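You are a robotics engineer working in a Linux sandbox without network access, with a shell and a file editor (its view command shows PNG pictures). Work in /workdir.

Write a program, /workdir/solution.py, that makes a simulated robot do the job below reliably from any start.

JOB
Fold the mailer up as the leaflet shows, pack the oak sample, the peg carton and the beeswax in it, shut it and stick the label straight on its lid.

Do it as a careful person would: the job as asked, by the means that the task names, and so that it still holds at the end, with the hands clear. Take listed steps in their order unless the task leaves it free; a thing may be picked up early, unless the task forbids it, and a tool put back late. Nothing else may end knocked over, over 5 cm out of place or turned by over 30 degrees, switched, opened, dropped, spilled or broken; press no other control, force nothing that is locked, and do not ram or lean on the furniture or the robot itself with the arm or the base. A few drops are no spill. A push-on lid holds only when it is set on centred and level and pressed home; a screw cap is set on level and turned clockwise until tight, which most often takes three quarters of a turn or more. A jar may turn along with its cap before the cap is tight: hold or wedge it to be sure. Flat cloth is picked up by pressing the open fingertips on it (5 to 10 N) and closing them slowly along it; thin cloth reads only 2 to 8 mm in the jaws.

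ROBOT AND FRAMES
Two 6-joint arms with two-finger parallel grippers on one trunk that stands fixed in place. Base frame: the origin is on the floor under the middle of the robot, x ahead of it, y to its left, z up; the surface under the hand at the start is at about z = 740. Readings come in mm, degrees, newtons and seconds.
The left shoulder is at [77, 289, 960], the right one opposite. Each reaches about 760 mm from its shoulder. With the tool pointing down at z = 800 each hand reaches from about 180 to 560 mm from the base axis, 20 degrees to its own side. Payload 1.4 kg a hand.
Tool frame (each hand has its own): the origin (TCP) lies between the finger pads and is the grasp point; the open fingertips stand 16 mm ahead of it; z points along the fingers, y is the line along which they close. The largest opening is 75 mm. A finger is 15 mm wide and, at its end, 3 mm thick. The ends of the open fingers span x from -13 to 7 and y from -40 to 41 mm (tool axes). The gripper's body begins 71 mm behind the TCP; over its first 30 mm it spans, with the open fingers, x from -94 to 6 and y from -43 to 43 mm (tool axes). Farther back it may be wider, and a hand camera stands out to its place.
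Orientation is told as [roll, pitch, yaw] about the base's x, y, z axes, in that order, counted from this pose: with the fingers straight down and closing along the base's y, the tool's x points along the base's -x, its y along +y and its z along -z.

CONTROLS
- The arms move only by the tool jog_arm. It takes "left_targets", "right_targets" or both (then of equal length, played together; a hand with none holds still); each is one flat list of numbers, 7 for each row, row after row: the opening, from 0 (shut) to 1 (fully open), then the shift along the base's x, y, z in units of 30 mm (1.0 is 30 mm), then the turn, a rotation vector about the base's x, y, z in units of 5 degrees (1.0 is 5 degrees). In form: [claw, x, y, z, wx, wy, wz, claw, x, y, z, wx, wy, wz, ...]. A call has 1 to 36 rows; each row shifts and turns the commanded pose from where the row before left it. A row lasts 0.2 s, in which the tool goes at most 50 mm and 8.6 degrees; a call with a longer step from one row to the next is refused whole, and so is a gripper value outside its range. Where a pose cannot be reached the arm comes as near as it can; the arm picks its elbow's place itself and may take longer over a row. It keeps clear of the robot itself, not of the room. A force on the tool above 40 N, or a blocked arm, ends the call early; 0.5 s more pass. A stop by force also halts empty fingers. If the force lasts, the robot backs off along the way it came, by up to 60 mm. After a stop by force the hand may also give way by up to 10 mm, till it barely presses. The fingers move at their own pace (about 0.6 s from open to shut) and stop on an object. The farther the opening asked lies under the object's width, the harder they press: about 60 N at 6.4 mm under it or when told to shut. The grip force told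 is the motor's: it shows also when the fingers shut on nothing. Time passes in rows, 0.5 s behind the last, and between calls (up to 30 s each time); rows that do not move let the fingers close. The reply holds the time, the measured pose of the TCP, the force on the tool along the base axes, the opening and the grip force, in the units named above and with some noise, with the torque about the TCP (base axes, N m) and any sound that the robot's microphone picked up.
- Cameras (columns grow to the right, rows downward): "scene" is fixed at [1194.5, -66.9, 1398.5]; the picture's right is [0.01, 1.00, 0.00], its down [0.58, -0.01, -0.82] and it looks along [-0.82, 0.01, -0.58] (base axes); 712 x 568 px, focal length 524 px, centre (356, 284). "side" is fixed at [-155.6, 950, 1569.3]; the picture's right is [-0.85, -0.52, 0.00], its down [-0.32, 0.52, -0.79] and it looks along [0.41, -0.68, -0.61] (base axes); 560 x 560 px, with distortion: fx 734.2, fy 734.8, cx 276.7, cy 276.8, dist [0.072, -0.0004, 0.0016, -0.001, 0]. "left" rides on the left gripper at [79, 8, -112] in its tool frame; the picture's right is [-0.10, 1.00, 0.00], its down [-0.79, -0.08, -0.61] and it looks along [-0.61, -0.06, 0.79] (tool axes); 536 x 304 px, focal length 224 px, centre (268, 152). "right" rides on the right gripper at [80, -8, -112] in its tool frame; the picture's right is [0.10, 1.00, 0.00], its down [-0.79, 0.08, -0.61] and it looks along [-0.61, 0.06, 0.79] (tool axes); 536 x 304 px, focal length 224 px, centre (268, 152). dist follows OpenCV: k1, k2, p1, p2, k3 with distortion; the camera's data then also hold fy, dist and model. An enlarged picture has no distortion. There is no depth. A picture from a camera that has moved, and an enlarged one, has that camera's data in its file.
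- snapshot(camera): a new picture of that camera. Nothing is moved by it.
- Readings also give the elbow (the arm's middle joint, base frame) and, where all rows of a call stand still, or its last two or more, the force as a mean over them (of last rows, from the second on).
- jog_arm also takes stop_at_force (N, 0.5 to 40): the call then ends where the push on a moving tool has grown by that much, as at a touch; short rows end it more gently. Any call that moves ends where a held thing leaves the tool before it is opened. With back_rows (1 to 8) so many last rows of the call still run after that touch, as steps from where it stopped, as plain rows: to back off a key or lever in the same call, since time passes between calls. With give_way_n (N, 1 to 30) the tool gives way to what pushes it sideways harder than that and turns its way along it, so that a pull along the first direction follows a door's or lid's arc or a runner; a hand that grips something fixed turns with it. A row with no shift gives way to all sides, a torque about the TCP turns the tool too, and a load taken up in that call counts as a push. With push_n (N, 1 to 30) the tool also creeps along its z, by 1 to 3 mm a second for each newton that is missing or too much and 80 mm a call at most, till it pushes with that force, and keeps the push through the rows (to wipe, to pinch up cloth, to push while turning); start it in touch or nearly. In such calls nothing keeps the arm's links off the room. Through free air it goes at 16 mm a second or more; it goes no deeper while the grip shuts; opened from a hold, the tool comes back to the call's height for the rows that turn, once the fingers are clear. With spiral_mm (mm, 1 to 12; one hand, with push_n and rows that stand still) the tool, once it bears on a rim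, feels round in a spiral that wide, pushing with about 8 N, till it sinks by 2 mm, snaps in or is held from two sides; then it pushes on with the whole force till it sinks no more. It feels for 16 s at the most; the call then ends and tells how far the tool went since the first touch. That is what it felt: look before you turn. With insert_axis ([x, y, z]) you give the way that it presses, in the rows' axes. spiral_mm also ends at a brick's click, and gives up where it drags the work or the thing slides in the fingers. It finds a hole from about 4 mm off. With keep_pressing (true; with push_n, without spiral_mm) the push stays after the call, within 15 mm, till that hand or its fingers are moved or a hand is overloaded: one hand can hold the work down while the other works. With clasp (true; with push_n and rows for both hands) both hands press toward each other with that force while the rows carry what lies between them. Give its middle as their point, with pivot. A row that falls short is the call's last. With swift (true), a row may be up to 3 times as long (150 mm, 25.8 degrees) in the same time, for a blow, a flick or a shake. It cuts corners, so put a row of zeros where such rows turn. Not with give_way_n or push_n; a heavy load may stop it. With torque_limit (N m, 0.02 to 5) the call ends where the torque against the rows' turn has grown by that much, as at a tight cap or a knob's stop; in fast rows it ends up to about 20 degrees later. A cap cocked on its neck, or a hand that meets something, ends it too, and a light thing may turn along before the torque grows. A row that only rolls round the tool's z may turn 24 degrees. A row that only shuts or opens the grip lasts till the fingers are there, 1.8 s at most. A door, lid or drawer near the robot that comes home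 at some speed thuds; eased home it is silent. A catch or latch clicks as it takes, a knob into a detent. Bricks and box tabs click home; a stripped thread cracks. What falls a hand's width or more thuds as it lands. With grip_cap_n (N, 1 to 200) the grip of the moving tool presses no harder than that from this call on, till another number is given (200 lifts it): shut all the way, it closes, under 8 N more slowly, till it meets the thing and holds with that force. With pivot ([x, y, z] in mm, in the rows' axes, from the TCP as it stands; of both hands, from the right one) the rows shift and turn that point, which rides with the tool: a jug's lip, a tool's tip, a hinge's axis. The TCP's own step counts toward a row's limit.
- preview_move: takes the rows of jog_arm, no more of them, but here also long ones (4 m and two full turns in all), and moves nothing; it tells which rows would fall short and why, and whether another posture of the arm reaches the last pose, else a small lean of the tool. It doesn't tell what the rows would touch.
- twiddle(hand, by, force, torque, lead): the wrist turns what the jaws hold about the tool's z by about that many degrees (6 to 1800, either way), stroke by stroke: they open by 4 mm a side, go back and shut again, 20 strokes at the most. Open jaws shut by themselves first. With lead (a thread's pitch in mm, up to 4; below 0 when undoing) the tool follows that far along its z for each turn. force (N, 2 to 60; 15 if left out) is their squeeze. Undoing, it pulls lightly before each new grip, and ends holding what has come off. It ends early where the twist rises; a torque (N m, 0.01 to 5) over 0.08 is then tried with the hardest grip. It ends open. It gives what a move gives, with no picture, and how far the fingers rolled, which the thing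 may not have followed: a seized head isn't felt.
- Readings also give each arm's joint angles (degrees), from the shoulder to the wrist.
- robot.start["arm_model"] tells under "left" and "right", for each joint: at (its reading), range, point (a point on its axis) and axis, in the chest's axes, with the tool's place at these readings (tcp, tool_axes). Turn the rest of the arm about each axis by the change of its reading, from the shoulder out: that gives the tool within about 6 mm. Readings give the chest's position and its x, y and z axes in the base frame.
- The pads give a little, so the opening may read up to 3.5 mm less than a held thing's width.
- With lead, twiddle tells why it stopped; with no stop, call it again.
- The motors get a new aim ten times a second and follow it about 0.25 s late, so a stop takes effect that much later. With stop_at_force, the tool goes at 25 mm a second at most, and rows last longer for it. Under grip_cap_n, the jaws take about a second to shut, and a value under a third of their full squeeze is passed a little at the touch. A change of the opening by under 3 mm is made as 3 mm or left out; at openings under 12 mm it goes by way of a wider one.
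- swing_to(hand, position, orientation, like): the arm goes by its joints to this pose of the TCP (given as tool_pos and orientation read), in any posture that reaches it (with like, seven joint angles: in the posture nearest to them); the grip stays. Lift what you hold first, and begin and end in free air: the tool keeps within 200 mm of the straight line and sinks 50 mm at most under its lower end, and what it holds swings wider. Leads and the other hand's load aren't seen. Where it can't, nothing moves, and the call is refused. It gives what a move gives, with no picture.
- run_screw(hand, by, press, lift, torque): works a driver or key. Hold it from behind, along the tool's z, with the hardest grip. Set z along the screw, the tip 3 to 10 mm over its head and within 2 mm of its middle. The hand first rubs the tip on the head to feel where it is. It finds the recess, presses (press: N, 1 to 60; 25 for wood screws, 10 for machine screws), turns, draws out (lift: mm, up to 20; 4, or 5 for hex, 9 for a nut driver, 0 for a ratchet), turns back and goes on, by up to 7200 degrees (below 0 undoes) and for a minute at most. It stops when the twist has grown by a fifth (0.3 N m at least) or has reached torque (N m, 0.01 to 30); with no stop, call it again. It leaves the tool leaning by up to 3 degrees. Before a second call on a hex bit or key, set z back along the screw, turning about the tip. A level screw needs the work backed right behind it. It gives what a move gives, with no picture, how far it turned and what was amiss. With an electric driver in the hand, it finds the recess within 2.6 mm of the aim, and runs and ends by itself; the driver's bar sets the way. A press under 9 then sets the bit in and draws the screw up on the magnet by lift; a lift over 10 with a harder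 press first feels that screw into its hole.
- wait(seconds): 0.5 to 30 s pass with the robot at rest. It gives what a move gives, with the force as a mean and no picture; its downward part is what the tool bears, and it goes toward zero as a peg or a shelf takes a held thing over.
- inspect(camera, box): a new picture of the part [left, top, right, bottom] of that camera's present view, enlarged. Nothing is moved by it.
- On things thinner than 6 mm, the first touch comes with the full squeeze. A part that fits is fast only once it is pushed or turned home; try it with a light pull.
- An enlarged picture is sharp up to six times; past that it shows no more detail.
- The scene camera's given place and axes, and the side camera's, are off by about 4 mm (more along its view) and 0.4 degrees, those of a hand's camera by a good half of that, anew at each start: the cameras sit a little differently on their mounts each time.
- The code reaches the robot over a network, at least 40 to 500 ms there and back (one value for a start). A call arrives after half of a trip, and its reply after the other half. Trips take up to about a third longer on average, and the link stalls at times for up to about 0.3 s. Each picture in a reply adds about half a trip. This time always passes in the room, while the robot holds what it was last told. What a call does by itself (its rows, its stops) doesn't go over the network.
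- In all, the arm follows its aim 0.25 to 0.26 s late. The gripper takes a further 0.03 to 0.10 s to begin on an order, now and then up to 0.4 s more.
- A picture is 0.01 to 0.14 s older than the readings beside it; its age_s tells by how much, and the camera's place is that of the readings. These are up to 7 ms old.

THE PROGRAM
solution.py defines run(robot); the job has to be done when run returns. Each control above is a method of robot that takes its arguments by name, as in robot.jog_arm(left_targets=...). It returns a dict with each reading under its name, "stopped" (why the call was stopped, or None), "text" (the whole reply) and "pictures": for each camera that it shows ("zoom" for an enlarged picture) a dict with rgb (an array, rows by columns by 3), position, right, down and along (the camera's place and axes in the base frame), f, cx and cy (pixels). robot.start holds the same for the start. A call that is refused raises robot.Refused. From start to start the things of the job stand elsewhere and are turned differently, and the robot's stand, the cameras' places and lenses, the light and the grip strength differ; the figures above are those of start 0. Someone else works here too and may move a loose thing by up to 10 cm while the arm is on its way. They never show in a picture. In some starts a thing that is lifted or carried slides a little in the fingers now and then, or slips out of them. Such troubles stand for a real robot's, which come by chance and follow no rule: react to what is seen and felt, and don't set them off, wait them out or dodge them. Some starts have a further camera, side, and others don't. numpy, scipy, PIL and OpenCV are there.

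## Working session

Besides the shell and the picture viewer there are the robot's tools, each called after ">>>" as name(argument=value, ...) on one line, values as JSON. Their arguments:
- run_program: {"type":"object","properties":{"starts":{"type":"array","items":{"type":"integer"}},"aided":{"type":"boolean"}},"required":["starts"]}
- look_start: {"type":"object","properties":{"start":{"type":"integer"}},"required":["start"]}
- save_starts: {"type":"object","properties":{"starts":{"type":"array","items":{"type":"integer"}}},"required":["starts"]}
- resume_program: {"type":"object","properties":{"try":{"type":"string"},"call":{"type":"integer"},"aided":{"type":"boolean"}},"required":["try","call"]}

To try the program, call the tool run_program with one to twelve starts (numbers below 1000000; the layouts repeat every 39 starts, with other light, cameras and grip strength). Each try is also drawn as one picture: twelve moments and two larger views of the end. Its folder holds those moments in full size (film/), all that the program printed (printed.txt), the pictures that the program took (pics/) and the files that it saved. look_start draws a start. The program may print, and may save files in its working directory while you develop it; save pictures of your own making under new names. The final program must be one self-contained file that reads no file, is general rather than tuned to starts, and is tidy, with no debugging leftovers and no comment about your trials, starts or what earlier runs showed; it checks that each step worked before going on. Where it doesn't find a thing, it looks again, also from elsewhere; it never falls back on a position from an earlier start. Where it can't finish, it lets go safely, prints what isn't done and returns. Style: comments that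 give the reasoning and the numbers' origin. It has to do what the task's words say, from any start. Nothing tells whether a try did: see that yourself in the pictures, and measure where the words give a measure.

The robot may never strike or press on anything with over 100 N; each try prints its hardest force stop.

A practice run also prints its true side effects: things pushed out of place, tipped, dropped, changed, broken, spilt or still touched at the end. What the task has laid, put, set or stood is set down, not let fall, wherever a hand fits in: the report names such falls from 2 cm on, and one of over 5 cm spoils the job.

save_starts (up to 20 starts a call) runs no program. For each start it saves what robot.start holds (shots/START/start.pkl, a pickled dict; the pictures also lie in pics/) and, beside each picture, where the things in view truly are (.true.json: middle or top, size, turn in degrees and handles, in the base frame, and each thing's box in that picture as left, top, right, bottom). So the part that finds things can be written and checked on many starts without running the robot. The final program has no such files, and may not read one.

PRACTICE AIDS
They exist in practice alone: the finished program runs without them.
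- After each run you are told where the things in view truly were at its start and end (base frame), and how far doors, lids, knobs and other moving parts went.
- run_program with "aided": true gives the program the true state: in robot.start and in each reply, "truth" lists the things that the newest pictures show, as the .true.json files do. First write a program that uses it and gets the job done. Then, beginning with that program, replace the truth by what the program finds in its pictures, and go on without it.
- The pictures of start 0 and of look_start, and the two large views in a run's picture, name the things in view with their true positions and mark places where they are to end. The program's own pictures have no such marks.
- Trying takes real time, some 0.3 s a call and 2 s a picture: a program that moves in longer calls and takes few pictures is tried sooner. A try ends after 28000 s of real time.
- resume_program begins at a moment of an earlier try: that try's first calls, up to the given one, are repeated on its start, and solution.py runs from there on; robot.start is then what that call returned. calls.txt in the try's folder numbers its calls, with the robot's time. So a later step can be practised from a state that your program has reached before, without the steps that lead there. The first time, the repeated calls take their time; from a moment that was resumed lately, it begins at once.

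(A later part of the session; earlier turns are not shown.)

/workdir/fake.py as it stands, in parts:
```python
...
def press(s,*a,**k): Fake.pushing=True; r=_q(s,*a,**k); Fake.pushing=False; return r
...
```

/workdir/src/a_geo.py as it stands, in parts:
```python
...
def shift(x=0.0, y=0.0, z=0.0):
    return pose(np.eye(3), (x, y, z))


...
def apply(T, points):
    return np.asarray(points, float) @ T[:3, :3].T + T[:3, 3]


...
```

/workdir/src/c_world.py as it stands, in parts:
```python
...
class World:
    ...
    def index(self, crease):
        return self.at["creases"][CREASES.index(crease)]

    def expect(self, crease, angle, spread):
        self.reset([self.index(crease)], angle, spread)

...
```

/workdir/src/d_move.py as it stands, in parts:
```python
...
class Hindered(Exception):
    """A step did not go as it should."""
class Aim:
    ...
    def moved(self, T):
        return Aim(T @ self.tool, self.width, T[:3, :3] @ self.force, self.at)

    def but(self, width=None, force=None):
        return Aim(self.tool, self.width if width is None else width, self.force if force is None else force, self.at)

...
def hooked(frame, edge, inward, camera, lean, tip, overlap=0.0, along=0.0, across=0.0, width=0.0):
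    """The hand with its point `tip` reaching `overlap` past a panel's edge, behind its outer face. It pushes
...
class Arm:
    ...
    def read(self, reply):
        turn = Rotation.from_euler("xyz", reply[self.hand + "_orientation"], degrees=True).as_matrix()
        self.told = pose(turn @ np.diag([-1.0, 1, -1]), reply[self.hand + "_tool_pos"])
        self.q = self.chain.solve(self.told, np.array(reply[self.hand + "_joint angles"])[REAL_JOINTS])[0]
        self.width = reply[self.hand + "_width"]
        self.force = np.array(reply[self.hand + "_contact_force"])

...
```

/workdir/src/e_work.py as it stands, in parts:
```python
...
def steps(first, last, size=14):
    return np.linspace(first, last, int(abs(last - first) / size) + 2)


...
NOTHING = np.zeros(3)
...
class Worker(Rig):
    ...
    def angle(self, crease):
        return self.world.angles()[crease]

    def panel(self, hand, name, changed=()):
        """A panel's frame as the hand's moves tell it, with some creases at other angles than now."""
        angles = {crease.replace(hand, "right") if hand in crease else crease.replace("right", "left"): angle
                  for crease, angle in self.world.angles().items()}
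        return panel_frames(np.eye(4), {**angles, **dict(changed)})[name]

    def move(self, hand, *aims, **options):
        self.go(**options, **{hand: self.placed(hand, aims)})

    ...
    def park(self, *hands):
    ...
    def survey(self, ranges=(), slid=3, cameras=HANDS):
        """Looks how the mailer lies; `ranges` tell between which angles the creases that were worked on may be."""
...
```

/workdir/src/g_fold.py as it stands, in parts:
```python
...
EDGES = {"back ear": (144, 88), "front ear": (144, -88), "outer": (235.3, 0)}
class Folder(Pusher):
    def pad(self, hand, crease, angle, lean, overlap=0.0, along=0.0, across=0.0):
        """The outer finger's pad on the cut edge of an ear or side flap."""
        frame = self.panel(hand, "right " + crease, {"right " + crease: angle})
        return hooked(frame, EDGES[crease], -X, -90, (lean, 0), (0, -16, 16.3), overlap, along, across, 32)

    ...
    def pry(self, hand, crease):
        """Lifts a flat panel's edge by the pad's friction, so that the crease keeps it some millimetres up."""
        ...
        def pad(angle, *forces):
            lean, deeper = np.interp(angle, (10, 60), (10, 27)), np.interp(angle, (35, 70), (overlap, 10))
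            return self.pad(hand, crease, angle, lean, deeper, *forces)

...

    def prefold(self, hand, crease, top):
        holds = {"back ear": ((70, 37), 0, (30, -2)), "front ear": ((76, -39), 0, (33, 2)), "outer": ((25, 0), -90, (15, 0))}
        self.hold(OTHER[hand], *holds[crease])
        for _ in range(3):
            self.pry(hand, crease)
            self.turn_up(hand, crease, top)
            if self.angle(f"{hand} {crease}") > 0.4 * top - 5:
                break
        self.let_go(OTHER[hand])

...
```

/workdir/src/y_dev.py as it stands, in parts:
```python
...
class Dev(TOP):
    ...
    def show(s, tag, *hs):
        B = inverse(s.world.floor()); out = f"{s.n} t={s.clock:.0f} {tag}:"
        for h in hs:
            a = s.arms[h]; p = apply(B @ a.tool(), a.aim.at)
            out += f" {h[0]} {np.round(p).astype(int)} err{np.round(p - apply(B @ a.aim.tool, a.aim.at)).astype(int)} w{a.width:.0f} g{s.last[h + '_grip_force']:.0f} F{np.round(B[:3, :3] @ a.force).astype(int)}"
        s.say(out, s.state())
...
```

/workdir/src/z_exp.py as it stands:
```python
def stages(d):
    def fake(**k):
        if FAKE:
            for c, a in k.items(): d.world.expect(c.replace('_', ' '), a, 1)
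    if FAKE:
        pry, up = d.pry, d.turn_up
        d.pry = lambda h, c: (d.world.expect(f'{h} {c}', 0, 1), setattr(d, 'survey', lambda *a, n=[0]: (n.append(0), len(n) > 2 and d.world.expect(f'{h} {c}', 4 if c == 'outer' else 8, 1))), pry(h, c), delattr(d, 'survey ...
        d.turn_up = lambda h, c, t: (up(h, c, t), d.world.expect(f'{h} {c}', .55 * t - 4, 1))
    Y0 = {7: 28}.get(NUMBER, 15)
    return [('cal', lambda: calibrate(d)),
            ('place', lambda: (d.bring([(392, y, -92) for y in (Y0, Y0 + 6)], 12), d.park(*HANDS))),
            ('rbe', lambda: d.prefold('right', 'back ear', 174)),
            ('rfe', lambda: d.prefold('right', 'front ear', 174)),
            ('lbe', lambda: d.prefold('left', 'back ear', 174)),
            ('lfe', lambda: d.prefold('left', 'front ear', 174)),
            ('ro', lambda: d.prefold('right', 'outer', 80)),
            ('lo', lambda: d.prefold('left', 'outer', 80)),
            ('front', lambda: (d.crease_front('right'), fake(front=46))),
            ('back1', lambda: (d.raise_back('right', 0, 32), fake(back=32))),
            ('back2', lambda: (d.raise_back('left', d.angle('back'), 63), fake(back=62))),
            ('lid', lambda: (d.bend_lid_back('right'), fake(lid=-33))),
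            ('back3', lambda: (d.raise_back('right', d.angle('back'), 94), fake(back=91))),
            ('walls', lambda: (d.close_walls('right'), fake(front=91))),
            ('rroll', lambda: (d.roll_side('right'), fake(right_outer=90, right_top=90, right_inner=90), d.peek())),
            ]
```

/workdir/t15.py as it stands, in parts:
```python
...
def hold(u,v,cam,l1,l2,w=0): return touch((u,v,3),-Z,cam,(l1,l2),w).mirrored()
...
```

```bash
cd /workdir; cat src/f_push.py; cat plan.py; cat fake.py; cat lg.sh mk.sh; grep -n "def turn_up" -A32 old/g_fold_032.py
```

```text
# ---------------------------------------------------------------- pushing the blank to where it can be worked on
# Places on the table are complex numbers here (x + iy); a lie is the blank's place and its turn, of length 1.

SIDE = {"left": 1, "right": -1}
# Where the blank's friction acts and its radius of gyration, from the area of its panels.
FRICTION_MIDDLE, FRICTION_RADIUS = 50j, 165.0
# Edges that a fingertip can push on, with their inward normals; the last three rise with the lid.
PUSH_SITES = [(236, -1), (207 + 54j, -1j), (207 - 54j, 1j), (45 - 127.5j, 1j), (144 - 86j, -1),
              (144 + 86j, -1), (141 + 197j, -1), (131 + 117.5j, -0.47 - 0.88j)]
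RUN_UP = 19.0


def flat(points):
    return np.asarray(points)[..., 0] + 1j * np.asarray(points)[..., 1]


def bearing(z):
    return np.degrees(np.angle(z))


def heading(degrees):
    return np.exp(1j * np.radians(degrees))


def pushed(site, force, travel):
    """The blank's shift and turn, in its own frame, while a fingertip that sticks at `site` travels so far."""
    rate = (np.conj(site - FRICTION_MIDDLE) * force).imag / FRICTION_RADIUS ** 2 + 1e-9
    turn = np.exp(1j * rate * travel / np.abs(force + 1j * rate * (site - FRICTION_MIDDLE)))
    return (force - 1j * rate * FRICTION_MIDDLE) * (turn - 1) / (1j * rate), turn


def apart(place, turn, goals):
    """How far each lie is from the nearest of the goals."""
    middles = [p + r * FRICTION_MIDDLE for p, r in ((place, turn), goals)]
    return np.hypot(np.abs(middles[0][..., None] - middles[1]),
                    FRICTION_RADIUS * np.angle(turn[..., None] / goals[1])).min(-1)


class Room:
    """How far each place on the table is from the nearest of some outlines, each widened by its own margin."""

    def __init__(self, outlines):
        self.distance = np.full((300, 500), 999, np.float32)
        for outline, margin in outlines:
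            free = np.ones((300, 500), np.uint8)
            cv2.fillPoly(free, [np.round(np.c_[outline.imag / 4 + 250, outline.real / 4]).astype(np.int32)], 0)
            signed = cv2.distanceTransform(free, cv2.DIST_L2, 5) - cv2.distanceTransform(1 - free, cv2.DIST_L2, 5)
            self.distance = np.minimum(self.distance, 4 * signed - margin)

    def __call__(self, z):
        return self.distance[np.clip(z.real / 4 + 0.5, 0, 299).astype(int), np.clip(z.imag / 4 + 250.5, 0, 499).astype(int)]


class Pusher(Worker):
    def lie(self):
        x, y, yaw = self.world.x[self.world.at["mailer"]]
        return np.array([x + 1j * y]), np.array([heading(yaw)])

    def footprint(self):
        """Points on the blank's outline, seen from above, that are low enough to meet the feeder."""
        frames = np.array(list(panel_frames(np.eye(4), self.world.angles()).values()))[EDGE_PANEL]
        points = (np.einsum("nij,nj->ni", frames[:, :3, :3], EDGE_POINT) + frames[:, :3, 3])[EDGE_CUT]
        return flat(points[points[:, 2] < 85][::7])

    def reach(self, hand, z):
        """By how many mm an upright hand's place on the table is within its reach and clear of the crossbar."""
        distance = np.abs(z - flat(self.arms[hand].chain.points[0]))
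        return np.min([505 - distance, distance - 215, z.real - 232, SIDE[hand] * z.imag + 90], 0)

    def next_push(self, goals, within):
        """The first push of the shortest series that a beam search finds toward one of the goals."""
        sites = PUSH_SITES[:5] if self.angle("back") > 5 else PUSH_SITES
        sites = sites + [(-np.conj(site), -np.conj(normal)) for site, normal in sites]
        pushes = np.array([(site, normal, normal * heading(slant), travel) for site, normal in sites
                           for slant in (-18, 0, 18) for travel in (10, 18, 28, 40, 54, 70, 88, 108)])
        site, normal, force, travel = pushes.T
        for_blank, for_hand = Room(self.outlines(8, 12)), Room(self.outlines(32, 65))
        outline = self.footprint()
        place, turn = self.lie()
        # What is too near already may stay so, but get no nearer.
        least = min(for_blank(place + turn * outline).min() - 1, 0)
        first, best = None, (np.inf, None)
        for depth in range(7):
            p, r = place[:, None], turn[:, None]
            lies = [(p + r * step, r * spun) for step, spun in (pushed(site, force, travel.real * k) for k in (0.5, 1))]
            tips = np.array([p + r * (site - RUN_UP * normal)] + [p2 + r2 * (site - 7 * normal) for p2, r2 in lies])
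            fine = (np.max([self.reach(hand, tips).min(0) for hand in HANDS], 0) > 0) & (for_hand(tips).min(0) > 0)
            parent, action = np.nonzero(fine & (lies[1][0].real > 255))
            fine = np.min([for_blank(p2[parent, action, None] + r2[parent, action, None] * outline).min(1)
                           for p2, r2 in lies], 0) >= least
            parent, action = parent[fine], action[fine]
            if len(parent) == 0:
                break
            place, turn = (part[parent, action] for part in lies[1])
            left = apart(place, turn, goals)
            # Of series that end alike, the one whose first push gains most is the least hurt by a surprise.
            first = np.c_[action, left] if first is None else first[parent]
            cost = np.maximum(left, 0.7 * within) + 0.12 * first[:, 1]
            order = np.argsort(cost)
            if cost[order[0]] + 0.7 * within * depth < best[0]:
                best = cost[order[0]] + 0.7 * within * depth, int(first[order[0], 0])
            if left[order[0]] < 0.7 * within:
                break
            cells = np.round(np.c_[place.real, place.imag, np.angle(turn) * FRICTION_RADIUS][order] / 14)
            kept = order[np.sort(np.unique(cells, axis=0, return_index=True)[1])[:120]]
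            place, turn, first = place[kept], turn[kept], first[kept]
        if best[1] is None:
            raise Hindered("no edge of the blank can be pushed")
        return pushes[best[1]]

    def push_blank(self, site, normal, force, travel):
        (place,), (turn,) = self.lie()
        step, spun = pushed(site, force, np.linspace(0, travel.real, 5))
        tips = place + turn * np.r_[site - RUN_UP * normal, step + spun * (site - 7 * normal)]
        hand = max(HANDS, key=lambda hand: self.reach(hand, tips).min())
        # The camera points outward, as far as the wrist turns; the 4 degrees of lean keep the tip from riding up.
        arm_bearing = SIDE[hand] * bearing(tips.mean() - flat(self.arms[hand].chain.points[0]))
        camera, lean = SIDE[hand] * max(90, arm_bearing + 80), 4 * turn * normal
        ways = np.gradient(tips) / np.abs(np.gradient(tips))
        path = [touch((tip.real, tip.imag, TABLE), -Z, camera, (lean.real, lean.imag), 0,
                      (2.5 * way.real, 2.5 * way.imag, -2)) for tip, way in zip(tips, ways)]
        start = path[0].but(force=NOTHING)
        self.stand_by(OTHER[hand])
        self.go(**{hand: [start.moved(shift(z=95)), start.moved(shift(z=5))]}, within=2.5)
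        self.push(50, 1, **{hand: [start.but(force=-3 * Z)]})
        self.push(60, 1, **{hand: path[1:]})
        back = path[-1].but(force=NOTHING).moved(shift(-6 * ways[-1].real, -6 * ways[-1].imag, 3))
        self.go(**{hand: [back, back.moved(shift(z=110))]})
        place, turn = place + turn * step[-1], turn * spun[-1]
        self.world.reset(self.world.at["mailer"], (place.real, place.imag, bearing(turn)), (3, 3, 1))
        self.say(f'push {hand} {site} {force:.1f} {travel.real} -> {place:.0f} {bearing(turn):.0f}')
        self.survey((), 12 + travel.real / 3, (hand, "scene"))

    def bring(self, goals, within=14):
        """Pushes the blank till it lies near one of the goals (x, y, yaw)."""
        goals = flat(goals), heading(np.array(goals)[:, 2])
        for _ in range(24):
            if apart(*self.lie(), goals)[0] < within:
                return
            self.push_blank(*self.next_push(goals, within))
        raise Hindered("the blank could not be pushed to a place where it can be folded")

    def stand_by(self, *hands):
        """Takes hands up and out to their own sides."""
        paths = {}
        for hand in hands:
            now, aside = self.arms[hand].aim.but(force=NOTHING), aim((330, 290 * SIDE[hand], 880), 120 * SIDE[hand], width=OPEN)
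            if np.abs(between(now.tool, aside.tool)).max() > 1:
                paths[hand] = [now.moved(shift(z=max(860 - now.tool[2, 3], 0))), aside]
        if paths:
            self.go(**paths)
"""Offline design aid: margins (joints, arm-arm, crossbar, card, table) of hand poses, and an optimiser over them."""
from body import *
S0=start(25); CH={h:Chain(S0,h) for h in HANDS}
SETS=[np.load(f'/workdir/tmp/spheres{k}.npy') for k in(1,2)]; SETS=[np.vstack([s,s[s[:,0]==1]+(1,0,0,0,0)]) for s in SETS]
LN=['palm','finger','finger','w5','w4','fore']
def dot(a,b): return (a*b).sum(-1)
def nrm(a): return a/np.linalg.norm(a,axis=-1,keepdims=True)
def ik(hand,T,W):
    """joint angles, link frames"""
    s=1 if hand=='left' else -1; base=np.array([60.1,300*s,960.1]); zt=T[:,:3,2]; c5=T[:,:3,:3]@np.array([-44,0,-166.3])+T[:,:3,3]
    e=nrm((c5-base)*(1,1,0)); n=np.cross(Z,e); d=nrm(zt-dot(zt,n)[:,None]*n); p3=c5-74*d
    r=dot(p3-base,e)-20; z=p3[:,2]-base[2]; D=np.hypot(r,z); c=(D*D-264**2-252.2**2)/(2*264*252.2)
    el=np.degrees(np.arccos(np.clip(c,-1,1))); q2=np.degrees(np.arctan2(r,z)-np.arctan2(252.2*sin(el),264+252.2*cos(el))); q3=el+13.76-np.maximum(c-1,0)*600
    q4=(np.degrees(np.arctan2(dot(d,e),d[:,2]))-q2-el-13.76+180)%360-180; q5=np.degrees(np.arccos(-s*dot(zt,n))); a4=-s*np.cross(n,d)
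    x0=np.cross(n,d); q6=np.degrees(np.arctan2(dot(np.cross(x0,T[:,:3,0]),zt),dot(x0,T[:,:3,0])))*-s
    q=np.c_[-s*np.degrees(np.arctan2(e[:,1],e[:,0])),q2,q3,q4,q5,q6]
    elbow=base+e*(20+264*sin(q2))[:,None]+Z*(264*cos(q2))[:,None]; f=nrm(p3-elbow); c5=T[:,:3,:3]@np.array([-44,0,-164])+T[:,:3,3]
    L=np.tile(np.eye(4),(len(T),6,1,1)); L[:,:3]=T[:,None]; L[:,2,:,1]*=-1; L[:,1:3,:3,3]+=L[:,1:3,:3,1]*W[:,None,None]/2
    for k,cols in((3,(a4,np.cross(zt,a4),zt,c5)),(4,(a4,n,np.cross(a4,n),c5)),(5,(f,n,np.cross(f,n),p3))): L[:,k,:3]=np.stack(cols,-1)
    return q,L
def on(L,s): T=L[:,s[:,0].astype(int)]; return np.einsum('nkij,kj->nki',T[...,:3,:3],s[:,1:4])+T[...,:3,3]
def thin(P,step): return P[np.unique(np.round(P/step),axis=0,return_index=True)[1]]
def cloud(hand):
    s=1 if hand=='left' else -1; F=np.vstack([thin(FINGER[FINGER[:,2]>-12],6),thin(FINGER[FINGER[:,2]<=-12],11)])
    rows=[(0,*p,0) for p in np.vstack([thin(PALM,18),thin(CAMS[hand],14)])]+[(k,*p,0) for k in(1,2) for p in F]
    rows+=[(4,s*-x,0,0,33) for x in(-70,-35,0,35,70)]+[(4,0,0,s*z,33) for z in(35,74)]+[(5,-x,0,10,40) for x in range(0,250,40)]
    return np.array(rows,float)
CLOUD={h:cloud(h) for h in HANDS}
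SDF=np.array([cv2.distanceTransform((OWNER!=k+1).astype(np.uint8),cv2.DIST_L2,5) for k in range(len(PANELS))],np.float32); PN=list(PANELS)
def card(P,frames):
    B=np.linalg.inv(np.array(list(frames.values()))); p=P@B[:,:3,:3].transpose(0,2,1)+B[:,None,:3,3]; ij=np.clip(p[...,:2]+320.5,0,639)
    side=SDF[np.arange(len(B))[:,None],ij[...,1].astype(int),ij[...,0].astype(int)]+np.abs(p[...,:2]+320.5-ij).sum(-1)
    d=np.hypot(side,p[...,2]-1.5)-1.5; return d.min(0),d.argmin(0)
def margins(states,box=(385,0,-90),free=14,boxes=(),B=None):
    """states: (dict hand->Aim in the mailer frame, angles). Returns name -> (score, value, info); 1 is enough."""
    B=shift(box[0],box[1],TABLE)@spin(Z,box[2]) if B is None else B; out={}; Ls={}
    def note(k,need,v,info):
        sc=v/need; i=np.unravel_index(sc.argmin(),sc.shape); out[k]=(sc[i],v[i],f'#{i[0]} {info(*i)}')
    fr=[panel_frames(B,a) for _,a in states]
    for h in states[0][0]:
        T=B@np.array([s[h].tool for s,_ in states]); q,L=ik(h,T,np.array([s[h].width for s,_ in states],float)); Ls[h]=L; lim=CH[h].limits.copy(); lim[2,0]=22
        note(h[0]+' joint',8,np.minimum(q-lim[:,0],lim[:,1]-q),lambda i,j:f'j{j+1}={q[i,j]:.0f}')
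        s=np.vstack(SETS); p=on(L,s)
        note(h[0]+' bar',28,np.linalg.norm(np.maximum(np.maximum((-60,-430,800)-p,p-(150,430,865)),0),axis=2)-s[:,4],lambda i,j:LN[int(s[j,0])])
        C=CLOUD[h]; P=on(L,C); up=np.where(C[:,0]<3,16.3-C[:,3],220); k=up>free; P,up,C=P[:,k],up[k],C[k]; need=np.minimum(up*.13,14)
        ds,pn=map(np.array,zip(*[card(P[i],fr[i]) for i in range(len(P))]))
        note(h[0]+' card',need,ds-C[:,4],lambda i,j:f'{LN[int(C[j,0])]}{C[j,1:4].round()} {PN[pn[i,j]]}')
        note(h[0]+' table',need*1.5,P[...,2]-TABLE-C[:,4],lambda i,j:f'{LN[int(C[j,0])]}{C[j,1:4].round()}')
        for n,(lo,hi) in enumerate(boxes):
            note(h[0]+f' thing{n}',need,np.linalg.norm(np.maximum(np.maximum(lo-P,P-hi),0),axis=2)-C[:,4],lambda i,j:f'{LN[int(C[j,0])]}{C[j,1:4].round()}')
    if len(Ls)==2:
        G=[]
        for s in SETS:
            a,b=on(Ls['left'],s)-B[:3,3],on(Ls['right'],s)-B[:3,3]
            G.append((np.sqrt(np.maximum(dot(a,a)[:,:,None]+dot(b,b)[:,None]-2*a@b.transpose(0,2,1),0))-s[:,4][:,None]-s[:,4]).reshape(len(a),-1))
        n=len(s); note('gap',35,(G[0].min(1)+G[1].min(1))/2,lambda i:f'{LN[int(s[G[1][i].argmin()//n,0])]}-{LN[int(s[G[1][i].argmin()%n,0])]}')
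    return out
def report(m,below=1.3): return '; '.join(f'{k} {v:.0f} ({sc:.1f}) {i}' for k,(sc,v,i) in sorted(m.items(),key=lambda x:x[1][0]) if sc<below) or 'clear'
def opt(fn,seed=0,n=900,boxes=((385,0,-90),),kw={},**P):
    """P: name=(low, liked, high)."""
    rng=np.random.default_rng(seed); lo,x0,hi=np.array(list(P.values()),float).T; span=np.maximum(hi-lo,1e-9)
    def cost(x):
        st=fn(**dict(zip(P,x))); return sum(sum(max(0,1.25-v[0])**2 for v in margins(st,b,**kw).values()) for b in boxes)/len(boxes)+.15*(((x-x0)/span)**2).sum()
    pop=[x0]+[lo+span*rng.random(len(lo)) for _ in range(n//6)]; c=[cost(x) for x in pop]; k=np.argsort(c)[:12]; pop=np.array(pop)[k]; c=np.array(c)[k]
    for it in range(n*5//6):
        i=it%12; a,b=rng.choice(12,2,replace=False); x=np.clip(pop[i]+.6*(pop[c.argmin()]-pop[i])+.6*(pop[a]-pop[b])+span*rng.normal(0,.02,len(lo)),lo,hi); v=cost(x)
        if v<c[i]: pop[i],c[i]=x,v
    x=dict(zip(P,pop[c.argmin()].round())); print(f'cost {c.min():.2f}',' '.join(f'{k}={v:.0f}' for k,v in x.items()))
    for b in boxes: print('  ',b,report(margins(fn(**x),b,**kw)))
    return x
if __name__=='__main__':
    import caps
    for h in HANDS:
        q=CH[h].at+(5,20,-10,-20,25,40); T=CH[h].forward(q)[0]; q2,L=ik(h,T[None],np.array([40.])); print(q,q2,np.abs(L[0]-caps.links(CH[h],q,40)).max((1,2)),len(CLOUD[h]))
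        print(on(L,CLOUD[h])[0,-14:-7].round(),CH[h].forward(q)[1][3],arm_points(CH[h],q,40,h)['wrist'].mean(0))
"""Dry run: a kinematic stand-in for the robot, to catch errors and joint limits."""
import sys,os
from tools import start,truth
import plan
g={}; exec(compile(open('/workdir/solution.py').read(),'solution.py','exec'),g); globals().update(g)
class Fake:
    class Refused(Exception): pass
    def __init__(s,i):
        s.start=start(i); s.start['truth']=list(truth(i).values()); s.r=dict(s.start); s.ch={h:Chain(s.start,h) for h in HANDS}
        s.q={h:s.ch[h].at for h in HANDS}; s.t=0
        s.T={h:pose(Rotation.from_euler('xyz',s.r[h+'_orientation'],degrees=True).as_matrix()@np.diag([-1.,1,-1]),s.r[h+'_tool_pos']) for h in HANDS}
    def jog_arm(s,**k):
        txt='clock'; R={h:np.reshape(k[h+'_targets'],(-1,7)) for h in HANDS if h+'_targets' in k}; N=len(next(iter(R.values()))); assert N<=36 and all(len(r)==N for r in R.values())
        worst={}; states=[]
        def note(key,val,info): 
            if val<worst.get(key,(1e9,))[0]: worst[key]=(val,info)
        for i in range(N):
            for h,rows in R.items():
                r=rows[i]; assert 0<=r[0]<=1 and np.linalg.norm(r[1:4])*30<=50 and np.linalg.norm(r[4:])*5<=8.6
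                s.T[h]=nudge(np.r_[r[1:4]*30,r[4:]*5],s.T[h][:3,3])@s.T[h]
                s.q[h],m=s.ch[h].solve(s.T[h],s.q[h]); mg=np.abs(s.q[h][:,None]-s.ch[h].limits).min(1)-m
                if s.q[h][2]<14: mg[2]=min(mg[2],s.q[h][2]-9)
                note(h+' joint',mg.min(),f'j{mg.argmin()+1} {s.q[h].round()}'); s.r[h+'_width']=max(r[0]*75,0)
            states.append(({h:Aim(inverse(Fake.d.world.floor())@s.T[h],s.r[h+'_width']) for h in HANDS},Fake.d.world.angles()))
        for h in R:
            s.r[h+'_tool_pos']=s.T[h][:3,3]; s.r[h+'_orientation']=Rotation.from_matrix(s.T[h][:3,:3]@np.diag([-1.,1,-1])).as_euler('xyz',degrees=True)
            s.r[h+'_joint angles']=np.insert(s.q[h],2,0)
        for key,(v,info) in worst.items():
            if v<{'joint':5,'gap':25,'bar':20,'table':5}[key.split()[-1]]: txt+=f'\nLIMIT {key} {v:.0f} {info}'
        m=plan.margins(states,B=Fake.d.world.floor(),free=22); m={k:v for k,v in m.items() if 'joint' not in k and (k[0] in [h[0] for h in R] or k=='gap') and not (('card' in k or 'table' in k) and (Fake.pushing or v[0]>.6))}
        if plan.report(m,.75)!='clear': txt+='\nLIMIT '+plan.report(m,.75)
        s.t+=N*.2+.8
        return dict(s.r,text=txt,clock=s.t,stopped=None)
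    def wait(s,seconds): s.t+=seconds; return dict(s.r,text='clock',clock=s.t,stopped=None)
    def snapshot(s,camera): return dict(pictures={camera:s.start['pictures'][camera]})
    def inspect(s,camera,box): return dict(pictures={'zoom':s.start['pictures'][camera]})
_i,_p,_q=Dev.__init__,Rig.push,Worker.press; Fake.pushing=False
def init(s,r): Fake.d=s; _i(s,r)
def push(s,*a,**k): Fake.pushing=True; r=_p(s,*a,**k); Fake.pushing=False; return r
def press(s,*a,**k): Fake.pushing=True; r=_q(s,*a,**k); Fake.pushing=False; return r
Dev.__init__,Rig.push,Worker.press=init,push,press
World.fit=lambda s,*a,**k:(100,100)
World.search=lambda s,*a,**k:None
Arm.learn=lambda s:s.lead.fill(0)
find_mount=g['find_mount']=lambda v,h:(nominal_mount(h),1)
os.makedirs('/workdir/tmp/fake',exist_ok=True); os.chdir('/workdir/tmp/fake')
for i in sys.argv[1:]:
    open('log.txt','w').close(); t=time.time(); run(Fake(int(i))); L=open('log.txt').read().split('\n')
    print('start',i,'cpu',round(time.time()-t,1),([''] + [l for l in L if ' t=' in l])[-1][:30])
    for k,l in enumerate(L):
        if 'LIMIT' in l: print(l[:230].replace('LIMIT ',''),'<',next((m.split(':')[0] for m in L[k:] if ' t=' in m),''))
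#!/bin/bash
# short view of a run's log
for d in /workdir/runs/$1_*; do echo "== $(basename $d)"; sed -E 's/ +/ /g; s/\[ /[/g; s/\.0([],])/\1/g' $d/log.txt | cut -c1-${2:-220}; grep -A30 Traceback $d/printed.txt | tail -3 | cut -c1-250; done
#!/bin/bash
# usage: mk.sh [experiment file] -> solution.py
cd /workdir; cat src/[a-y]_*.py ${1:-src/z_exp.py} > solution.py; python3 -m py_compile solution.py
6:    def turn_up(self, hand, crease, edge, top, across):
7-        """Turns a flat ear or side flap up to `top` degrees with the outer finger's pad.
8-
9-        The pad bears on the cut edge with 3.5 N, so that friction carries the edge; from 35 degrees on the
10-        fingertip slips down behind it."""
11-        def pad(angle, along=0.0, across=0.0, overlap=0.0):
12-            frame = self.panel(hand, "right " + crease, {"right " + crease: angle})
13-            overlap = max(overlap, np.interp(angle, (35, 70), (0, 10)))
14-            lean = np.interp(angle, (10, 60), (8, 27))
15-            return hooked(frame, edge, -X, -90, (lean, 0), (0, -16, 16.3), overlap, along, across, 32)
16-
17-        rest = self.angle(f"{hand} {crease}")
18-        gap = max(apply(pad(rest).tool, pad(rest).at)[2], 0)
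19-        overlap = min(gap, 10)
20-        clear = pad(rest, overlap=overlap).moved(shift(-0.5 + overlap / 2)).but(40)
21-        self.move(hand, clear.moved(shift(z=105)), clear.moved(shift(z=5)), within=1)
22-        self.survey((), 1)
23-        down = -self.DOWN * Z * (gap < 10)
24-        self.press(hand, clear.but(force=down), speed=30, rest=1)
25-        self.press(hand, pad(rest, overlap=overlap).but(force=down / 3 - self.N * X), speed=30, rest=1); self.show("edge", hand)
26-        path = [pad(a, np.interp(a, (30, 75), (self.N, 0)), across, overlap) for a in steps(rest, top, 10)[1:]]
27-        self.press(hand, *path[:2], speed=50); self.show("20", hand)
28-        self.press(hand, *path[2:], speed=70)
29-        if top > 160:
30-            self.press(hand, pad(top, 0, 4), rest=1)
31-        self.show("top", hand)
32-        free = 0.55 * top - 14
33-        self.press(hand, *[pad(a) for a in steps(top, free, 25)], pad(free).moved(shift(15)), speed=170)
34-        self.park(hand)
35-        self.survey({f"{hand} {crease}": (0, 100)})
36-
37-    N, DOWN = 3.5, 3
38-
```

```bash
cd /workdir; ls runs | tail -30; ./lg.sh 032 200 | grep -v '^ look' | sed -E 's/M=[^ ]* //' | head -70
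```

```text
021_start25
021_start64
022_start15
022_start29
023_start6
023_start63
024_start15
024_start37
024_start6
025_start15
025_start54
026_start15
026_start54
027_start28
027_start7
028_start7
029_start7
030_start28
030_start7
031_start28
031_start7
032_start7
033_start7
034_start7
035_start7
036_start7
037_start7
038_start34
038_start37
038_start7
== 032_start7
resumed /workdir/ckpt/7_lbe_154.6.pkl 154.6
121 t=168 edge: r [144 -88 1] err[0 0 2] w32 lbe=92
122 t=169 20: r [140 -89 18] err[-1 -1 0] w32 rfe=18 lbe=92
124 t=174 top: r [51 -93 5] err[5 -5 -2] w32 rfe=7 lbe=92
136 t=188 edge: r [142 -85 1] err[0 3 1] w32 rfe=5 lbe=92
137 t=190 20: r [137 -86 19] err[0 2 1] w32 rfe=24 lbe=92
139 t=194 top: r [50 -89 10] err[3 -1 2] w32 rfe=172 lbe=92
== rfe done at call 146 t=204
153 t=214 edge: l [-143 -88 2] err[1 0 2] w32 rfe=93 rbe=81
154 t=215 20: l [-139 -89 19] err[2 -1 1] w32 lfe=17 rfe=93 rbe=81
156 t=220 top: l [-50 -91 6] err[-4 -3 -2] w32 rfe=93 lfe=5 rbe=81
168 t=235 edge: l [-143 -87 2] err[0 1 2] w32 lfe=4 rfe=93 rbe=81
169 t=236 20: l [-138 -88 19] err[0 0 1] w32 lfe=22 rfe=93 rbe=81
171 t=241 top: l [-49 -88 10] err[-2 0 2] w32 lfe=172 rfe=93 rbe=81
== lfe done at call 178 t=251
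181 t=258 near: r [89 -138 25] err[1 -1 0] w0 rfe=93 lbe=92 lfe=93 rbe=81
182 t=260 front 30: r [77 -69 68] err[-11 39 11] w0 rfe=94 lbe=92 lfe=93 rbe=81
183 t=262 front 60: r [88 -50 70] err[1 23 -3] w0 rfe=93 lbe=92 lfe=93
184 t=263 front 91: r [95 -38 54] err[7 -4 -14] w0 rfe=93 lbe=92 lfe=93
185 t=264 up: r [97 -35 51] err[9 -1 -18] w0 rfe=93 lbe=92 lfe=93
== front done at call 190 t=270
 191 ['right hand out of reach, approached as far as the arm can: row 6 (row 6: joint 4 at its end (1 is at the shoulder); short by 10.0 mm and 0.0 degrees)']
    raise Hindered(reply["stopped"] or "a pose was out of reach")
<run_path>.Hindered: a pose was out of reach
```

```bash
cd /workdir; ./lg.sh 038 200 | sed -E 's/M=[^ ]* //' | grep -A22 'place done' | head -80
```

```text
== place done at call 23 t=32
 look 31 326/389 [389.4 5.7 -90.8] | 
37 t=53 edge: r [142 84 2] err[-2 -4 1] w32 g2 F[3 1 -2] 
38 t=55 pried: r [123 86 28] err[-17 -2 5] w32 g0 F[-2 6 -2] 
 look 41 324/389 [389.5 5.8 -90.7] | 
46 t=64 edge: r [142 88 1] err[-2 0 1] w32 g1 F[2 6 -1] 
47 t=66 pried: r [122 85 29] err[-18 -2 6] w32 g0 F[-1 4 -1] 
 look 50 323/388 [389.5 5.9 -90.7] | 
56 t=77 edge: r [142 86 1] err[-2 -2 1] w32 g2 F[2 5 -1] 
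57 t=79 pried: r [122 88 30] err[-17 0 7] w32 g0 F[-2 7 -1] 
 look 60 323/390 [389.6 5.9 -90.7] | 
66 t=90 edge: r [142 88 1] err[-2 0 1] w32 g2 F[3 3 -1] 
67 t=92 pried: r [121 86 29] err[-19 -2 6] w32 g0 F[-2 7 -2] 
 look 70 336/398 [389.6 6.2 -90.6] | 
73 t=99 edge: r [142 91 2] err[-2 3 2] w32 g2 F[0 12 -2] 
74 t=101 pried: r [121 89 29] err[-18 1 6] w32 g0 F[-2 7 -1] 
    raise Hindered(f"the {hand} {crease} did not come up")
<run_path>.Hindered: the right back ear did not come up

== 038_start37
== cal done at call 14 t=13
push right (141+197j) -1.0+0.3j 88.0 -> 362-27j -101
 look 21 547/641 [362.6 -21.9 -100. ] | 
--
== place done at call 37 t=48
 look 43 355/379 [385.6 27.4 -90.7] | 
46 t=62 edge: r [143 87 2] err[-1 -1 2] w32 g2 F[5 0 0] 
47 t=64 pried: r [131 88 25] err[-9 0 2] w32 g0 F[-1 7 -2] 
 look 50 338/364 [385.6 27.1 -90.7] | 
56 t=73 edge: r [143 88 3] err[-1 0 3] w32 g2 F[1 8 -2] 
57 t=74 pried: r [126 87 28] err[-14 -1 5] w32 g0 F[-1 7 0] 
 look 60 347/371 [385.7 27.3 -90.6] | 
66 t=84 edge: r [143 90 2] err[-1 2 2] w32 g2 F[4 1 1] 
67 t=86 pried: r [124 87 28] err[-16 -1 5] w32 g0 F[-3 5 0] 
 look 70 341/368 [385.7 27.3 -90.6] | 
73 t=92 edge: r [143 90 2] err[-1 2 2] w32 g3 F[3 0 0] 
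74 t=93 pried: r [130 93 27] err[-9 5 4] w32 g0 F[-2 11 -2] 
 look 77 339/368 [385.8 27.3 -90.6] | 
83 t=103 edge: r [143 87 3] err[-1 -1 3] w32 g2 F[6 -4 1] 
84 t=104 pried: r [138 87 23] err[-2 -1 0] w32 g1 F[0 7 -2] rbe=23
    raise Hindered(f"the {hand} {crease} did not come up")
<run_path>.Hindered: the right back ear did not come up

== 038_start7
== cal done at call 14 t=11
push right (144-86j) -1.0+0.3j 70.0 -> 383+36j -96
 look 21 391/572 [386.2 36.2 -97.4] | 
--
== place done at call 29 t=31
 look 35 198/396 [396.3 34.2 -93. ] | 
39 t=44 edge: r [143 87 2] err[-1 -1 2] w32 g2 F[2 2 0] 
40 t=46 pried: r [125 87 27] err[-15 -1 4] w32 g0 F[-3 10 -3] 
 look 43 210/390 [396.2 34.1 -92.9] | 
49 t=54 edge: r [143 87 2] err[-1 -1 2] w32 g2 F[5 -2 0] 
50 t=56 pried: r [124 86 28] err[-16 -2 5] w32 g0 F[0 -5 0] 
 look 53 208/385 [396.3 33.9 -92.8] | 
59 t=64 edge: r [142 88 2] err[-2 0 2] w32 g1 F[2 4 0] 
60 t=66 pried: r [123 87 27] err[-16 -1 4] w32 g0 F[-2 10 -3] 
 look 63 202/377 [396.1 34.3 -92.7] | 
69 t=74 edge: r [143 87 2] err[-1 -1 2] w32 g2 F[1 5 0] 
70 t=76 pried: r [124 88 29] err[-15 0 6] w32 g0 F[-2 7 -2] 
 look 73 216/391 [396.2 34.4 -92.7] | 
79 t=84 edge: r [143 89 2] err[-1 1 2] w32 g2 F[3 5 -1] 
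80 t=86 pried: r [120 88 31] err[-19 0 8] w32 g0 F[-4 11 -2] 
    raise Hindered(f"the {hand} {crease} did not come up")
<run_path>.Hindered: the right back ear did not come up
```

```bash
cd /workdir; python3 - <<'E'
s=open('src/g_fold.py').read()
a=s.index('    def pad(self'); b=s.index('    def prefold')
new='''    def pad(self, hand, crease, angle, overlap, along=0.0, across=0.0):
        """The outer finger's pad on the cut edge of an ear or side flap; from 35 degrees on it slips down behind it."""
        frame = self.panel(hand, "right " + crease, {"right " + crease: angle})
        lean = np.interp(angle, (5, 30) if crease == "outer" else (10, 60), (8, 27))
        overlap = np.interp(angle, (35, 70), (overlap, 10))
        return hooked(frame, EDGES[crease], -X, -90, (lean, 0), (0, -16, 16.3), overlap, along, across, 32)

    def gap(self, hand, crease):
        return apply(self.panel(hand, "right " + crease), (*EDGES[crease], 0))[2]

    def take_edge(self, hand, crease):
        """Brings the pad to bear on the edge, as low as the table lets it. Returns how far it reaches under the edge."""
        rest, overlap = self.angle(f"{hand} {crease}"), np.clip(self.gap(hand, crease), 0, 10)
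        on = self.pad(hand, crease, rest, overlap)
        clear, down = on.moved(shift(overlap / 2 - 0.5)).but(40), -3 * Z * (overlap < 10)
        self.move(hand, clear.moved(shift(z=5)), speed=80, within=1)
        self.press(hand, clear.but(force=down), speed=30, rest=1)
        self.press(hand, on.but(force=down / 3 - 3.5 * X), speed=30, rest=1); self.show("edge", hand)
        return rest, overlap

    def turn_up(self, hand, crease, top):
        """Turns a panel up off the table. The pad's friction lifts a flat edge only till it pops over, at some 20
        degrees; but the crease then keeps it a few millimetres up, and the pad gets a better hold."""
        name = f"{hand} {crease}"
        over = self.pad(hand, crease, 0, 0).but(40).moved(shift(4, 0, 25))
        self.move(hand, over.moved(shift(z=85)), over)
        for _ in range(6):
            self.survey({name: (0, 15)}, 1)
            rest, overlap = self.take_edge(hand, crease)
            last = top if overlap > 2.8 else 24 if crease != "outer" else 18
            path = [self.pad(hand, crease, a, overlap, np.interp(a, (30, 75), (3.5, 0)), 1.2)
                    for a in steps(rest, last, 10 if crease != "outer" else 6)[1:]]
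            self.press(hand, *path[:2], speed=50); self.show("2", hand)
            if path[2:]:
                self.press(hand, *path[2:], speed=70); self.show("top", hand)
            if last == top:
                break
            self.move(hand, path[-1].but(40, NOTHING).moved(shift(14, 0, 5)), over.moved(shift(8)), over)
        else:
            raise Hindered(f"the {name} did not come up")
        if top > 160:
            self.press(hand, self.pad(hand, crease, top, 10, 0, 4), rest=1)
        back = [self.pad(hand, crease, a, 10) for a in steps(top, 0.55 * top - 14, 25)]
        self.press(hand, *back, back[-1].moved(shift(15)), speed=170)
        self.park(hand)
        self.survey({name: (0, 100)})

'''
s=s[:a]+new+s[b:]
s=s.replace("            self.pry(hand, crease)\n","")
open('src/g_fold.py','w').write(s)
s=open('src/z_exp.py').read()
a=s.index("        pry, up ="); b=s.index("    Y0 =")
s=s[:a]+'''        up = d.turn_up
        d.turn_up = lambda h, c, t: (d.world.expect(f'{h} {c}', 2 if c == 'outer' else 6, 1), up(h, c, t), d.world.expect(f'{h} {c}', .55 * t - 4, 1))
'''+s[b:]
open('src/z_exp.py','w').write(s)
E
./mk.sh; V=7 python3 fake.py 7
```

```text
start 7 cpu 6.5 202 t=337 opened: r [ 90 -19  
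```

>>> resume_program(try="runs/038_start34", call=23, aided=true)

```text
start 34: the program ran to its end; ended at 421 s after 268 calls; force stops 0; side effects: care box is still touched; picture: runs/039_start34/film.png
truly, at the start (base frame, mm): mailer middle [366.0, 63.0, 741.0], turned -76.0 degrees; oak sample middle [540.0, 313.0, 748.0], turned 170.0 degrees; mailer inside top [370.0, 64.0, 743.0], turned -76.0 degrees; peg carton middle [464.0, 442.0, 748.0], turned 104.0 degrees; beeswax middle [366.0, 399.0, 748.0], turned 145.0 degrees; label middle [344.0, -378.0, 815.0], turned -82.0 degrees; mailer right front ear middle [304.0, -72.0, 741.0], turned to -0.0 degrees (shut 90.0, open 0.0); mailer front wall middle [275.0, 41.0, 741.0], turned to 0.0 degrees (shut 90.0, open 0.0); mailer left inner wall middle [317.0, 260.0, 741.0], turned to 0.0 degrees (shut 90.0, open 0.0); mailer left wall top middle [326.0, 224.0, 741.0], turned to 0.0 degrees (shut 90.0, open 0.0); mailer right outer wall middle [396.0, -61.0, 741.0], turned to -0.0 degrees (shut 90.0, open 0.0); mailer left outer wall middle [335.0, 187.0, 741.0], turned to -0.0 degrees (shut 90.0, open 0.0); mailer right wall top middle [405.0, -98.0, 741.0], turned to 0.0 degrees (shut 90.0, open 0.0); mailer left front ear middle [249.0, 154.0, 741.0], turned to -0.0 degrees (shut 90.0, open 0.0); mailer right inner wall middle [414.0, -134.0, 741.0], turned to 0.0 degrees (shut 90.0, open 0.0); mailer left back ear middle [428.0, 198.0, 741.0], turned to 0.0 degrees (shut 90.0, open 0.0)
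truly, at the end (base frame, mm): mailer middle [390.0, 6.0, 741.0], turned -91.0 degrees; oak sample middle [540.0, 313.0, 748.0], turned 170.0 degrees; mailer inside top [394.0, 6.0, 743.0], turned -91.0 degrees; peg carton middle [464.0, 442.0, 748.0], turned 104.0 degrees; beeswax middle [366.0, 399.0, 748.0], turned 145.0 degrees; label middle [344.0, -378.0, 815.0], turned -82.0 degrees; mailer right inner wall middle [386.0, -197.0, 742.0], turned to -0.1 degrees (shut 90.0, open 0.0); mailer right wall top middle [387.0, -160.0, 742.0], turned to -0.2 degrees (shut 90.0, open 0.0); mailer front wall middle [296.0, 8.0, 742.0], turned to 0.0 degrees (shut 90.0, open 0.0); mailer left outer wall middle [392.0, 134.0, 742.0], turned to 0.0 degrees (shut 90.0, open 0.0); mailer left front ear middle [299.0, 95.0, 768.0], turned to 94.6 degrees (shut 90.0, open 0.0); mailer back wall middle [483.0, 5.0, 741.0], turned to 0.0 degrees (shut 90.0, open 0.0); mailer right outer wall middle [387.0, -122.0, 742.0], turned to 0.3 degrees (shut 90.0, open 0.0); mailer left back ear middle [483.0, 89.0, 767.0], turned to 101.9 degrees (shut 90.0, open 0.0); mailer left wall top middle [392.0, 172.0, 742.0], turned to -0.0 degrees (shut 90.0, open 0.0); mailer right front ear middle [296.0, -80.0, 768.0], turned to 94.7 degrees (shut 90.0, open 0.0)
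truly, parts that move: mailer right front ear turns from 90 (shut) to 0 (open) degrees: -0 at the start, -0 to 172 on the way, 94.7 at the end; mailer front wall turns from 90 (shut) to 0 (open) degrees: 0 at the start, 0 to 0 on the way, 0 at the end; mailer left inner wall turns from 90 (shut) to 0 (open) degrees: 0 at the start, 0 to 0 on the way, -0 at the end; mailer left wall top turns from 90 (shut) to 0 (open) degrees: 0 at the start, 0 to 0 on the way, -0 at the end; mailer right outer wall turns from 90 (shut) to 0 (open) degrees: -0 at the start, -0 to 10.5 on the way, 0.3 at the end; mailer left outer wall turns from 90 (shut) to 0 (open) degrees: -0 at the start, -0 to -0 on the way, 0 at the end; mailer right wall top turns from 90 (shut) to 0 (open) degrees: 0 at the start, -0.4 to 8.3 on the way, -0.2 at the end; mailer left front ear turns from 90 (shut) to 0 (open) degrees: -0 at the start, -0 to 172 on the way, 94.6 at the end
Traceback (most recent call last):
  File "solution.py", line 1266, in run
    step(); d.checkpoint(name)
    ~~~~^^
  File "solution.py", line 1292, in <lambda>
    ('ro', lambda: d.prefold('right', 'outer', 80)),
                   ~~~~~~~~~^^^^^^^^^^^^^^^^^^^^^^
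  File "solution.py", line 1068, in prefold
    self.turn_up(hand, crease, top)
    ~~~~~~~~~~~~^^^^^^^^^^^^^^^^^^^
  File "solution.py", line 1056, in turn_up
    raise Hindered(f"the {name} did not come up")
<run_path>.Hindered: the right outer did not come up
```

```bash
cd /workdir; cat > sl.sh <<'E'
#!/bin/bash
./lg.sh $1 ${2:-200} | grep -v '^ look' | sed -E 's/M=[^ ]* //; s/ (lfe|rfe|lbe|rbe)=(9[0-5]|8[89])//g'
E
chmod +x sl.sh; ./sl.sh 039
```

```text
== 039_start34
resumed /workdir/ckpt/34_place_31.6.pkl 31.6
34 t=49 edge: r [141 89 1] err[-3 1 1] w32 g2 F[4 3 0] 
35 t=50 2: r [139 88 12] err[-3 0 -3] w32 g2 F[-1 10 -2] rbe=11
36 t=51 top: r [137 89 19] err[-3 1 -3] w32 g2 F[-1 9 -1] rbe=18
44 t=60 edge: r [142 87 2] err[-2 -1 2] w32 g2 F[4 1 -1] rbe=2
45 t=61 2: r [138 87 13] err[-3 -1 0] w32 g2 F[-1 12 -2] rbe=14
46 t=62 top: r [137 87 18] err[-3 -1 -2] w32 g2 F[0 9 -3] rbe=20
55 t=72 edge: r [141 88 1] err[-2 0 1] w33 g2 F[4 0 -1] rbe=4
56 t=74 2: r [137 88 16] err[-3 0 -1] w32 g2 F[-1 10 -3] rbe=19
57 t=78 top: r [49 87 10] err[2 -1 2] w32 g0 F[3 -6 4] rbe=172
69 t=97 edge: r [98 89 41] err[-19 1 5] w32 g0 F[2 -6 1]
70 t=98 2: r [95 90 48] err[-8 2 5] w32 g0 F[2 -6 -1]
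71 t=101 top: r [46 90 10] err[0 2 2] w32 g0 F[2 -5 3] rbe=172
82 t=119 edge: r [100 91 40] err[-18 3 4] w32 g0 F[1 -5 0] rbe=100
83 t=120 2: r [97 88 47] err[-6 0 3] w32 g0 F[-1 8 -3] rbe=100
84 t=123 top: r [47 89 10] err[1 1 2] w32 g0 F[3 -6 4] rbe=172
== rbe done at call 92 t=136
103 t=153 edge: r [142 -88 1] err[-2 0 1] w32 g2 F[5 -4 0] 
104 t=154 2: r [140 -89 13] err[-2 -1 0] w32 g1 F[0 5 -3] rfe=13
105 t=155 top: r [138 -89 19] err[-1 -1 -1] w32 g1 F[2 1 -1] rfe=19
111 t=162 edge: r [142 -86 0] err[-1 2 0] w32 g2 F[7 -5 2] rfe=3
112 t=163 2: r [138 -87 16] err[0 1 -2] w32 g2 F[2 2 -2] rfe=19
113 t=167 top: r [46 -87 10] err[-1 1 2] w32 g0 F[2 0 5] rfe=172
== rfe done at call 121 t=180
132 t=197 edge: l [-142 84 3] err[2 -4 3] w32 g2 F[-4 -4 -1] rbe=102
133 t=198 2: l [-139 84 10] err[4 -4 -5] w32 g2 F[-2 3 -3] lbe=8 rbe=102
134 t=199 top: l [-124 90 25] err[16 2 3] w32 g0 F[3 12 -2] rbe=102
143 t=209 edge: l [-142 89 2] err[2 1 2] w32 g2 F[-2 5 -2] rbe=102
144 t=210 2: l [-139 89 14] err[4 1 -1] w32 g2 F[-1 9 -4] lbe=12 rbe=102
145 t=212 top: l [-136 89 23] err[3 1 1] w32 g2 F[0 11 -3] lbe=22 rbe=102
154 t=222 edge: l [-141 87 2] err[2 -1 2] w32 g2 F[-5 -3 1] lbe=4 rbe=102
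155 t=223 2: l [-136 87 17] err[2 -1 -1] w32 g1 F[-2 6 -1] lbe=20 rbe=102
156 t=227 top: l [-47 89 10] err[0 1 2] w32 g0 F[-1 0 3] lbe=172 rbe=102
170 t=248 edge: l [-101 86 42] err[16 -2 5] w32 g0 F[-2 -6 2] rbe=102
171 t=250 2: l [-97 90 47] err[6 2 4] w32 g0 F[0 5 -3] rbe=102
172 t=252 top: l [-47 87 10] err[-1 -1 2] w32 g0 F[-4 -10 3] lbe=172 rbe=102
186 t=274 edge: l [-101 86 40] err[17 -2 4] w32 g0 F[-2 -6 1] lbe=108 rbe=102
187 t=275 2: l [-97 88 44] err[6 0 1] w32 g0 F[0 2 -4] lbe=100 rbe=102
188 t=278 top: l [-48 87 10] err[-2 -1 2] w32 g0 F[-2 -5 4] lbe=172 rbe=102
== lbe done at call 196 t=291
207 t=308 edge: l [-142 -88 1] err[2 0 1] w33 g2 F[-6 -4 0] rbe=102
208 t=309 2: l [-139 -88 14] err[3 0 0] w33 g2 F[-1 4 -2] lfe=13 rbe=102
209 t=310 top: l [-138 -88 21] err[2 0 1] w33 g2 F[-1 3 -2] lfe=20 rbe=102
218 t=320 edge: l [-142 -87 1] err[1 1 1] w32 g2 F[-6 -4 1] lfe=4 rbe=102
219 t=322 2: l [-137 -87 20] err[1 1 2] w32 g1 F[0 7 -3] lfe=23 rbe=102
220 t=326 top: l [-48 -90 10] err[-2 -2 2] w32 g0 F[-2 -3 5] lfe=172 rbe=102
== lfe done at call 228 t=339
239 t=357 edge: r [235 0 1] err[-1 0 1] w32 g2 F[3 -2 0] lbe=102
240 t=359 2: r [232 0 22] err[-2 0 0] w32 g2 F[1 3 -3] riw=3 rwt=4 row=5 lbe=102
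241 t=360 top: r [217 0 47] err[-11 0 3] w32 g0 F[1 3 -2] lbe=102
250 t=370 edge: r [234 2 0] err[-1 2 0] w33 g2 F[4 0 0] lbe=102
251 t=372 2: r [230 1 24] err[-3 1 2] w33 g1 F[1 2 -2] riw=4 rwt=4 row=5 lbe=102
252 t=373 top: r [217 2 49] err[-12 2 5] w32 g0 F[-1 3 -2] lbe=102
260 t=382 edge: r [233 0 0] err[-2 0 0] w33 g2 F[3 -1 0] lbe=102
261 t=384 2: r [229 -1 29] err[-3 -1 0] w33 g1 F[2 2 -2] riw=5 rwt=5 row=7 lbe=102
262 t=385 top: r [225 0 44] err[-4 0 1] w32 g1 F[1 1 -1] riw=8 rwt=8 row=10 lbe=102
270 t=395 edge: r [233 1 0] err[-2 1 0] w33 g2 F[4 4 -1] lbe=102
271 t=396 2: r [229 0 31] err[-4 0 2] w33 g2 F[1 3 -4] riw=5 rwt=6 row=7 lbe=102
272 t=397 top: r [218 -1 46] err[-11 -1 2] w32 g0 F[0 0 -1] lbe=102
279 t=405 edge: r [233 -1 0] err[-2 -1 0] w33 g2 F[2 -2 0] lbe=102
280 t=407 2: r [230 -1 23] err[-3 -1 1] w33 g1 F[1 6 -4] riw=4 rwt=4 row=5 lbe=102
281 t=408 top: r [215 -1 47] err[-13 -1 3] w32 g0 F[0 -1 -2] lbe=102
288 t=416 edge: r [234 0 1] err[-2 0 1] w33 g2 F[3 1 0] lbe=102
289 t=418 2: r [229 -1 29] err[-3 -1 -1] w32 g1 F[2 0 -4] riw=5 rwt=5 row=6 lbe=102
290 t=419 top: r [217 0 47] err[-12 0 3] w32 g0 F[0 0 -3] lbe=102
    raise Hindered(f"the {name} did not come up")
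<run_path>.Hindered: the right outer did not come up
```

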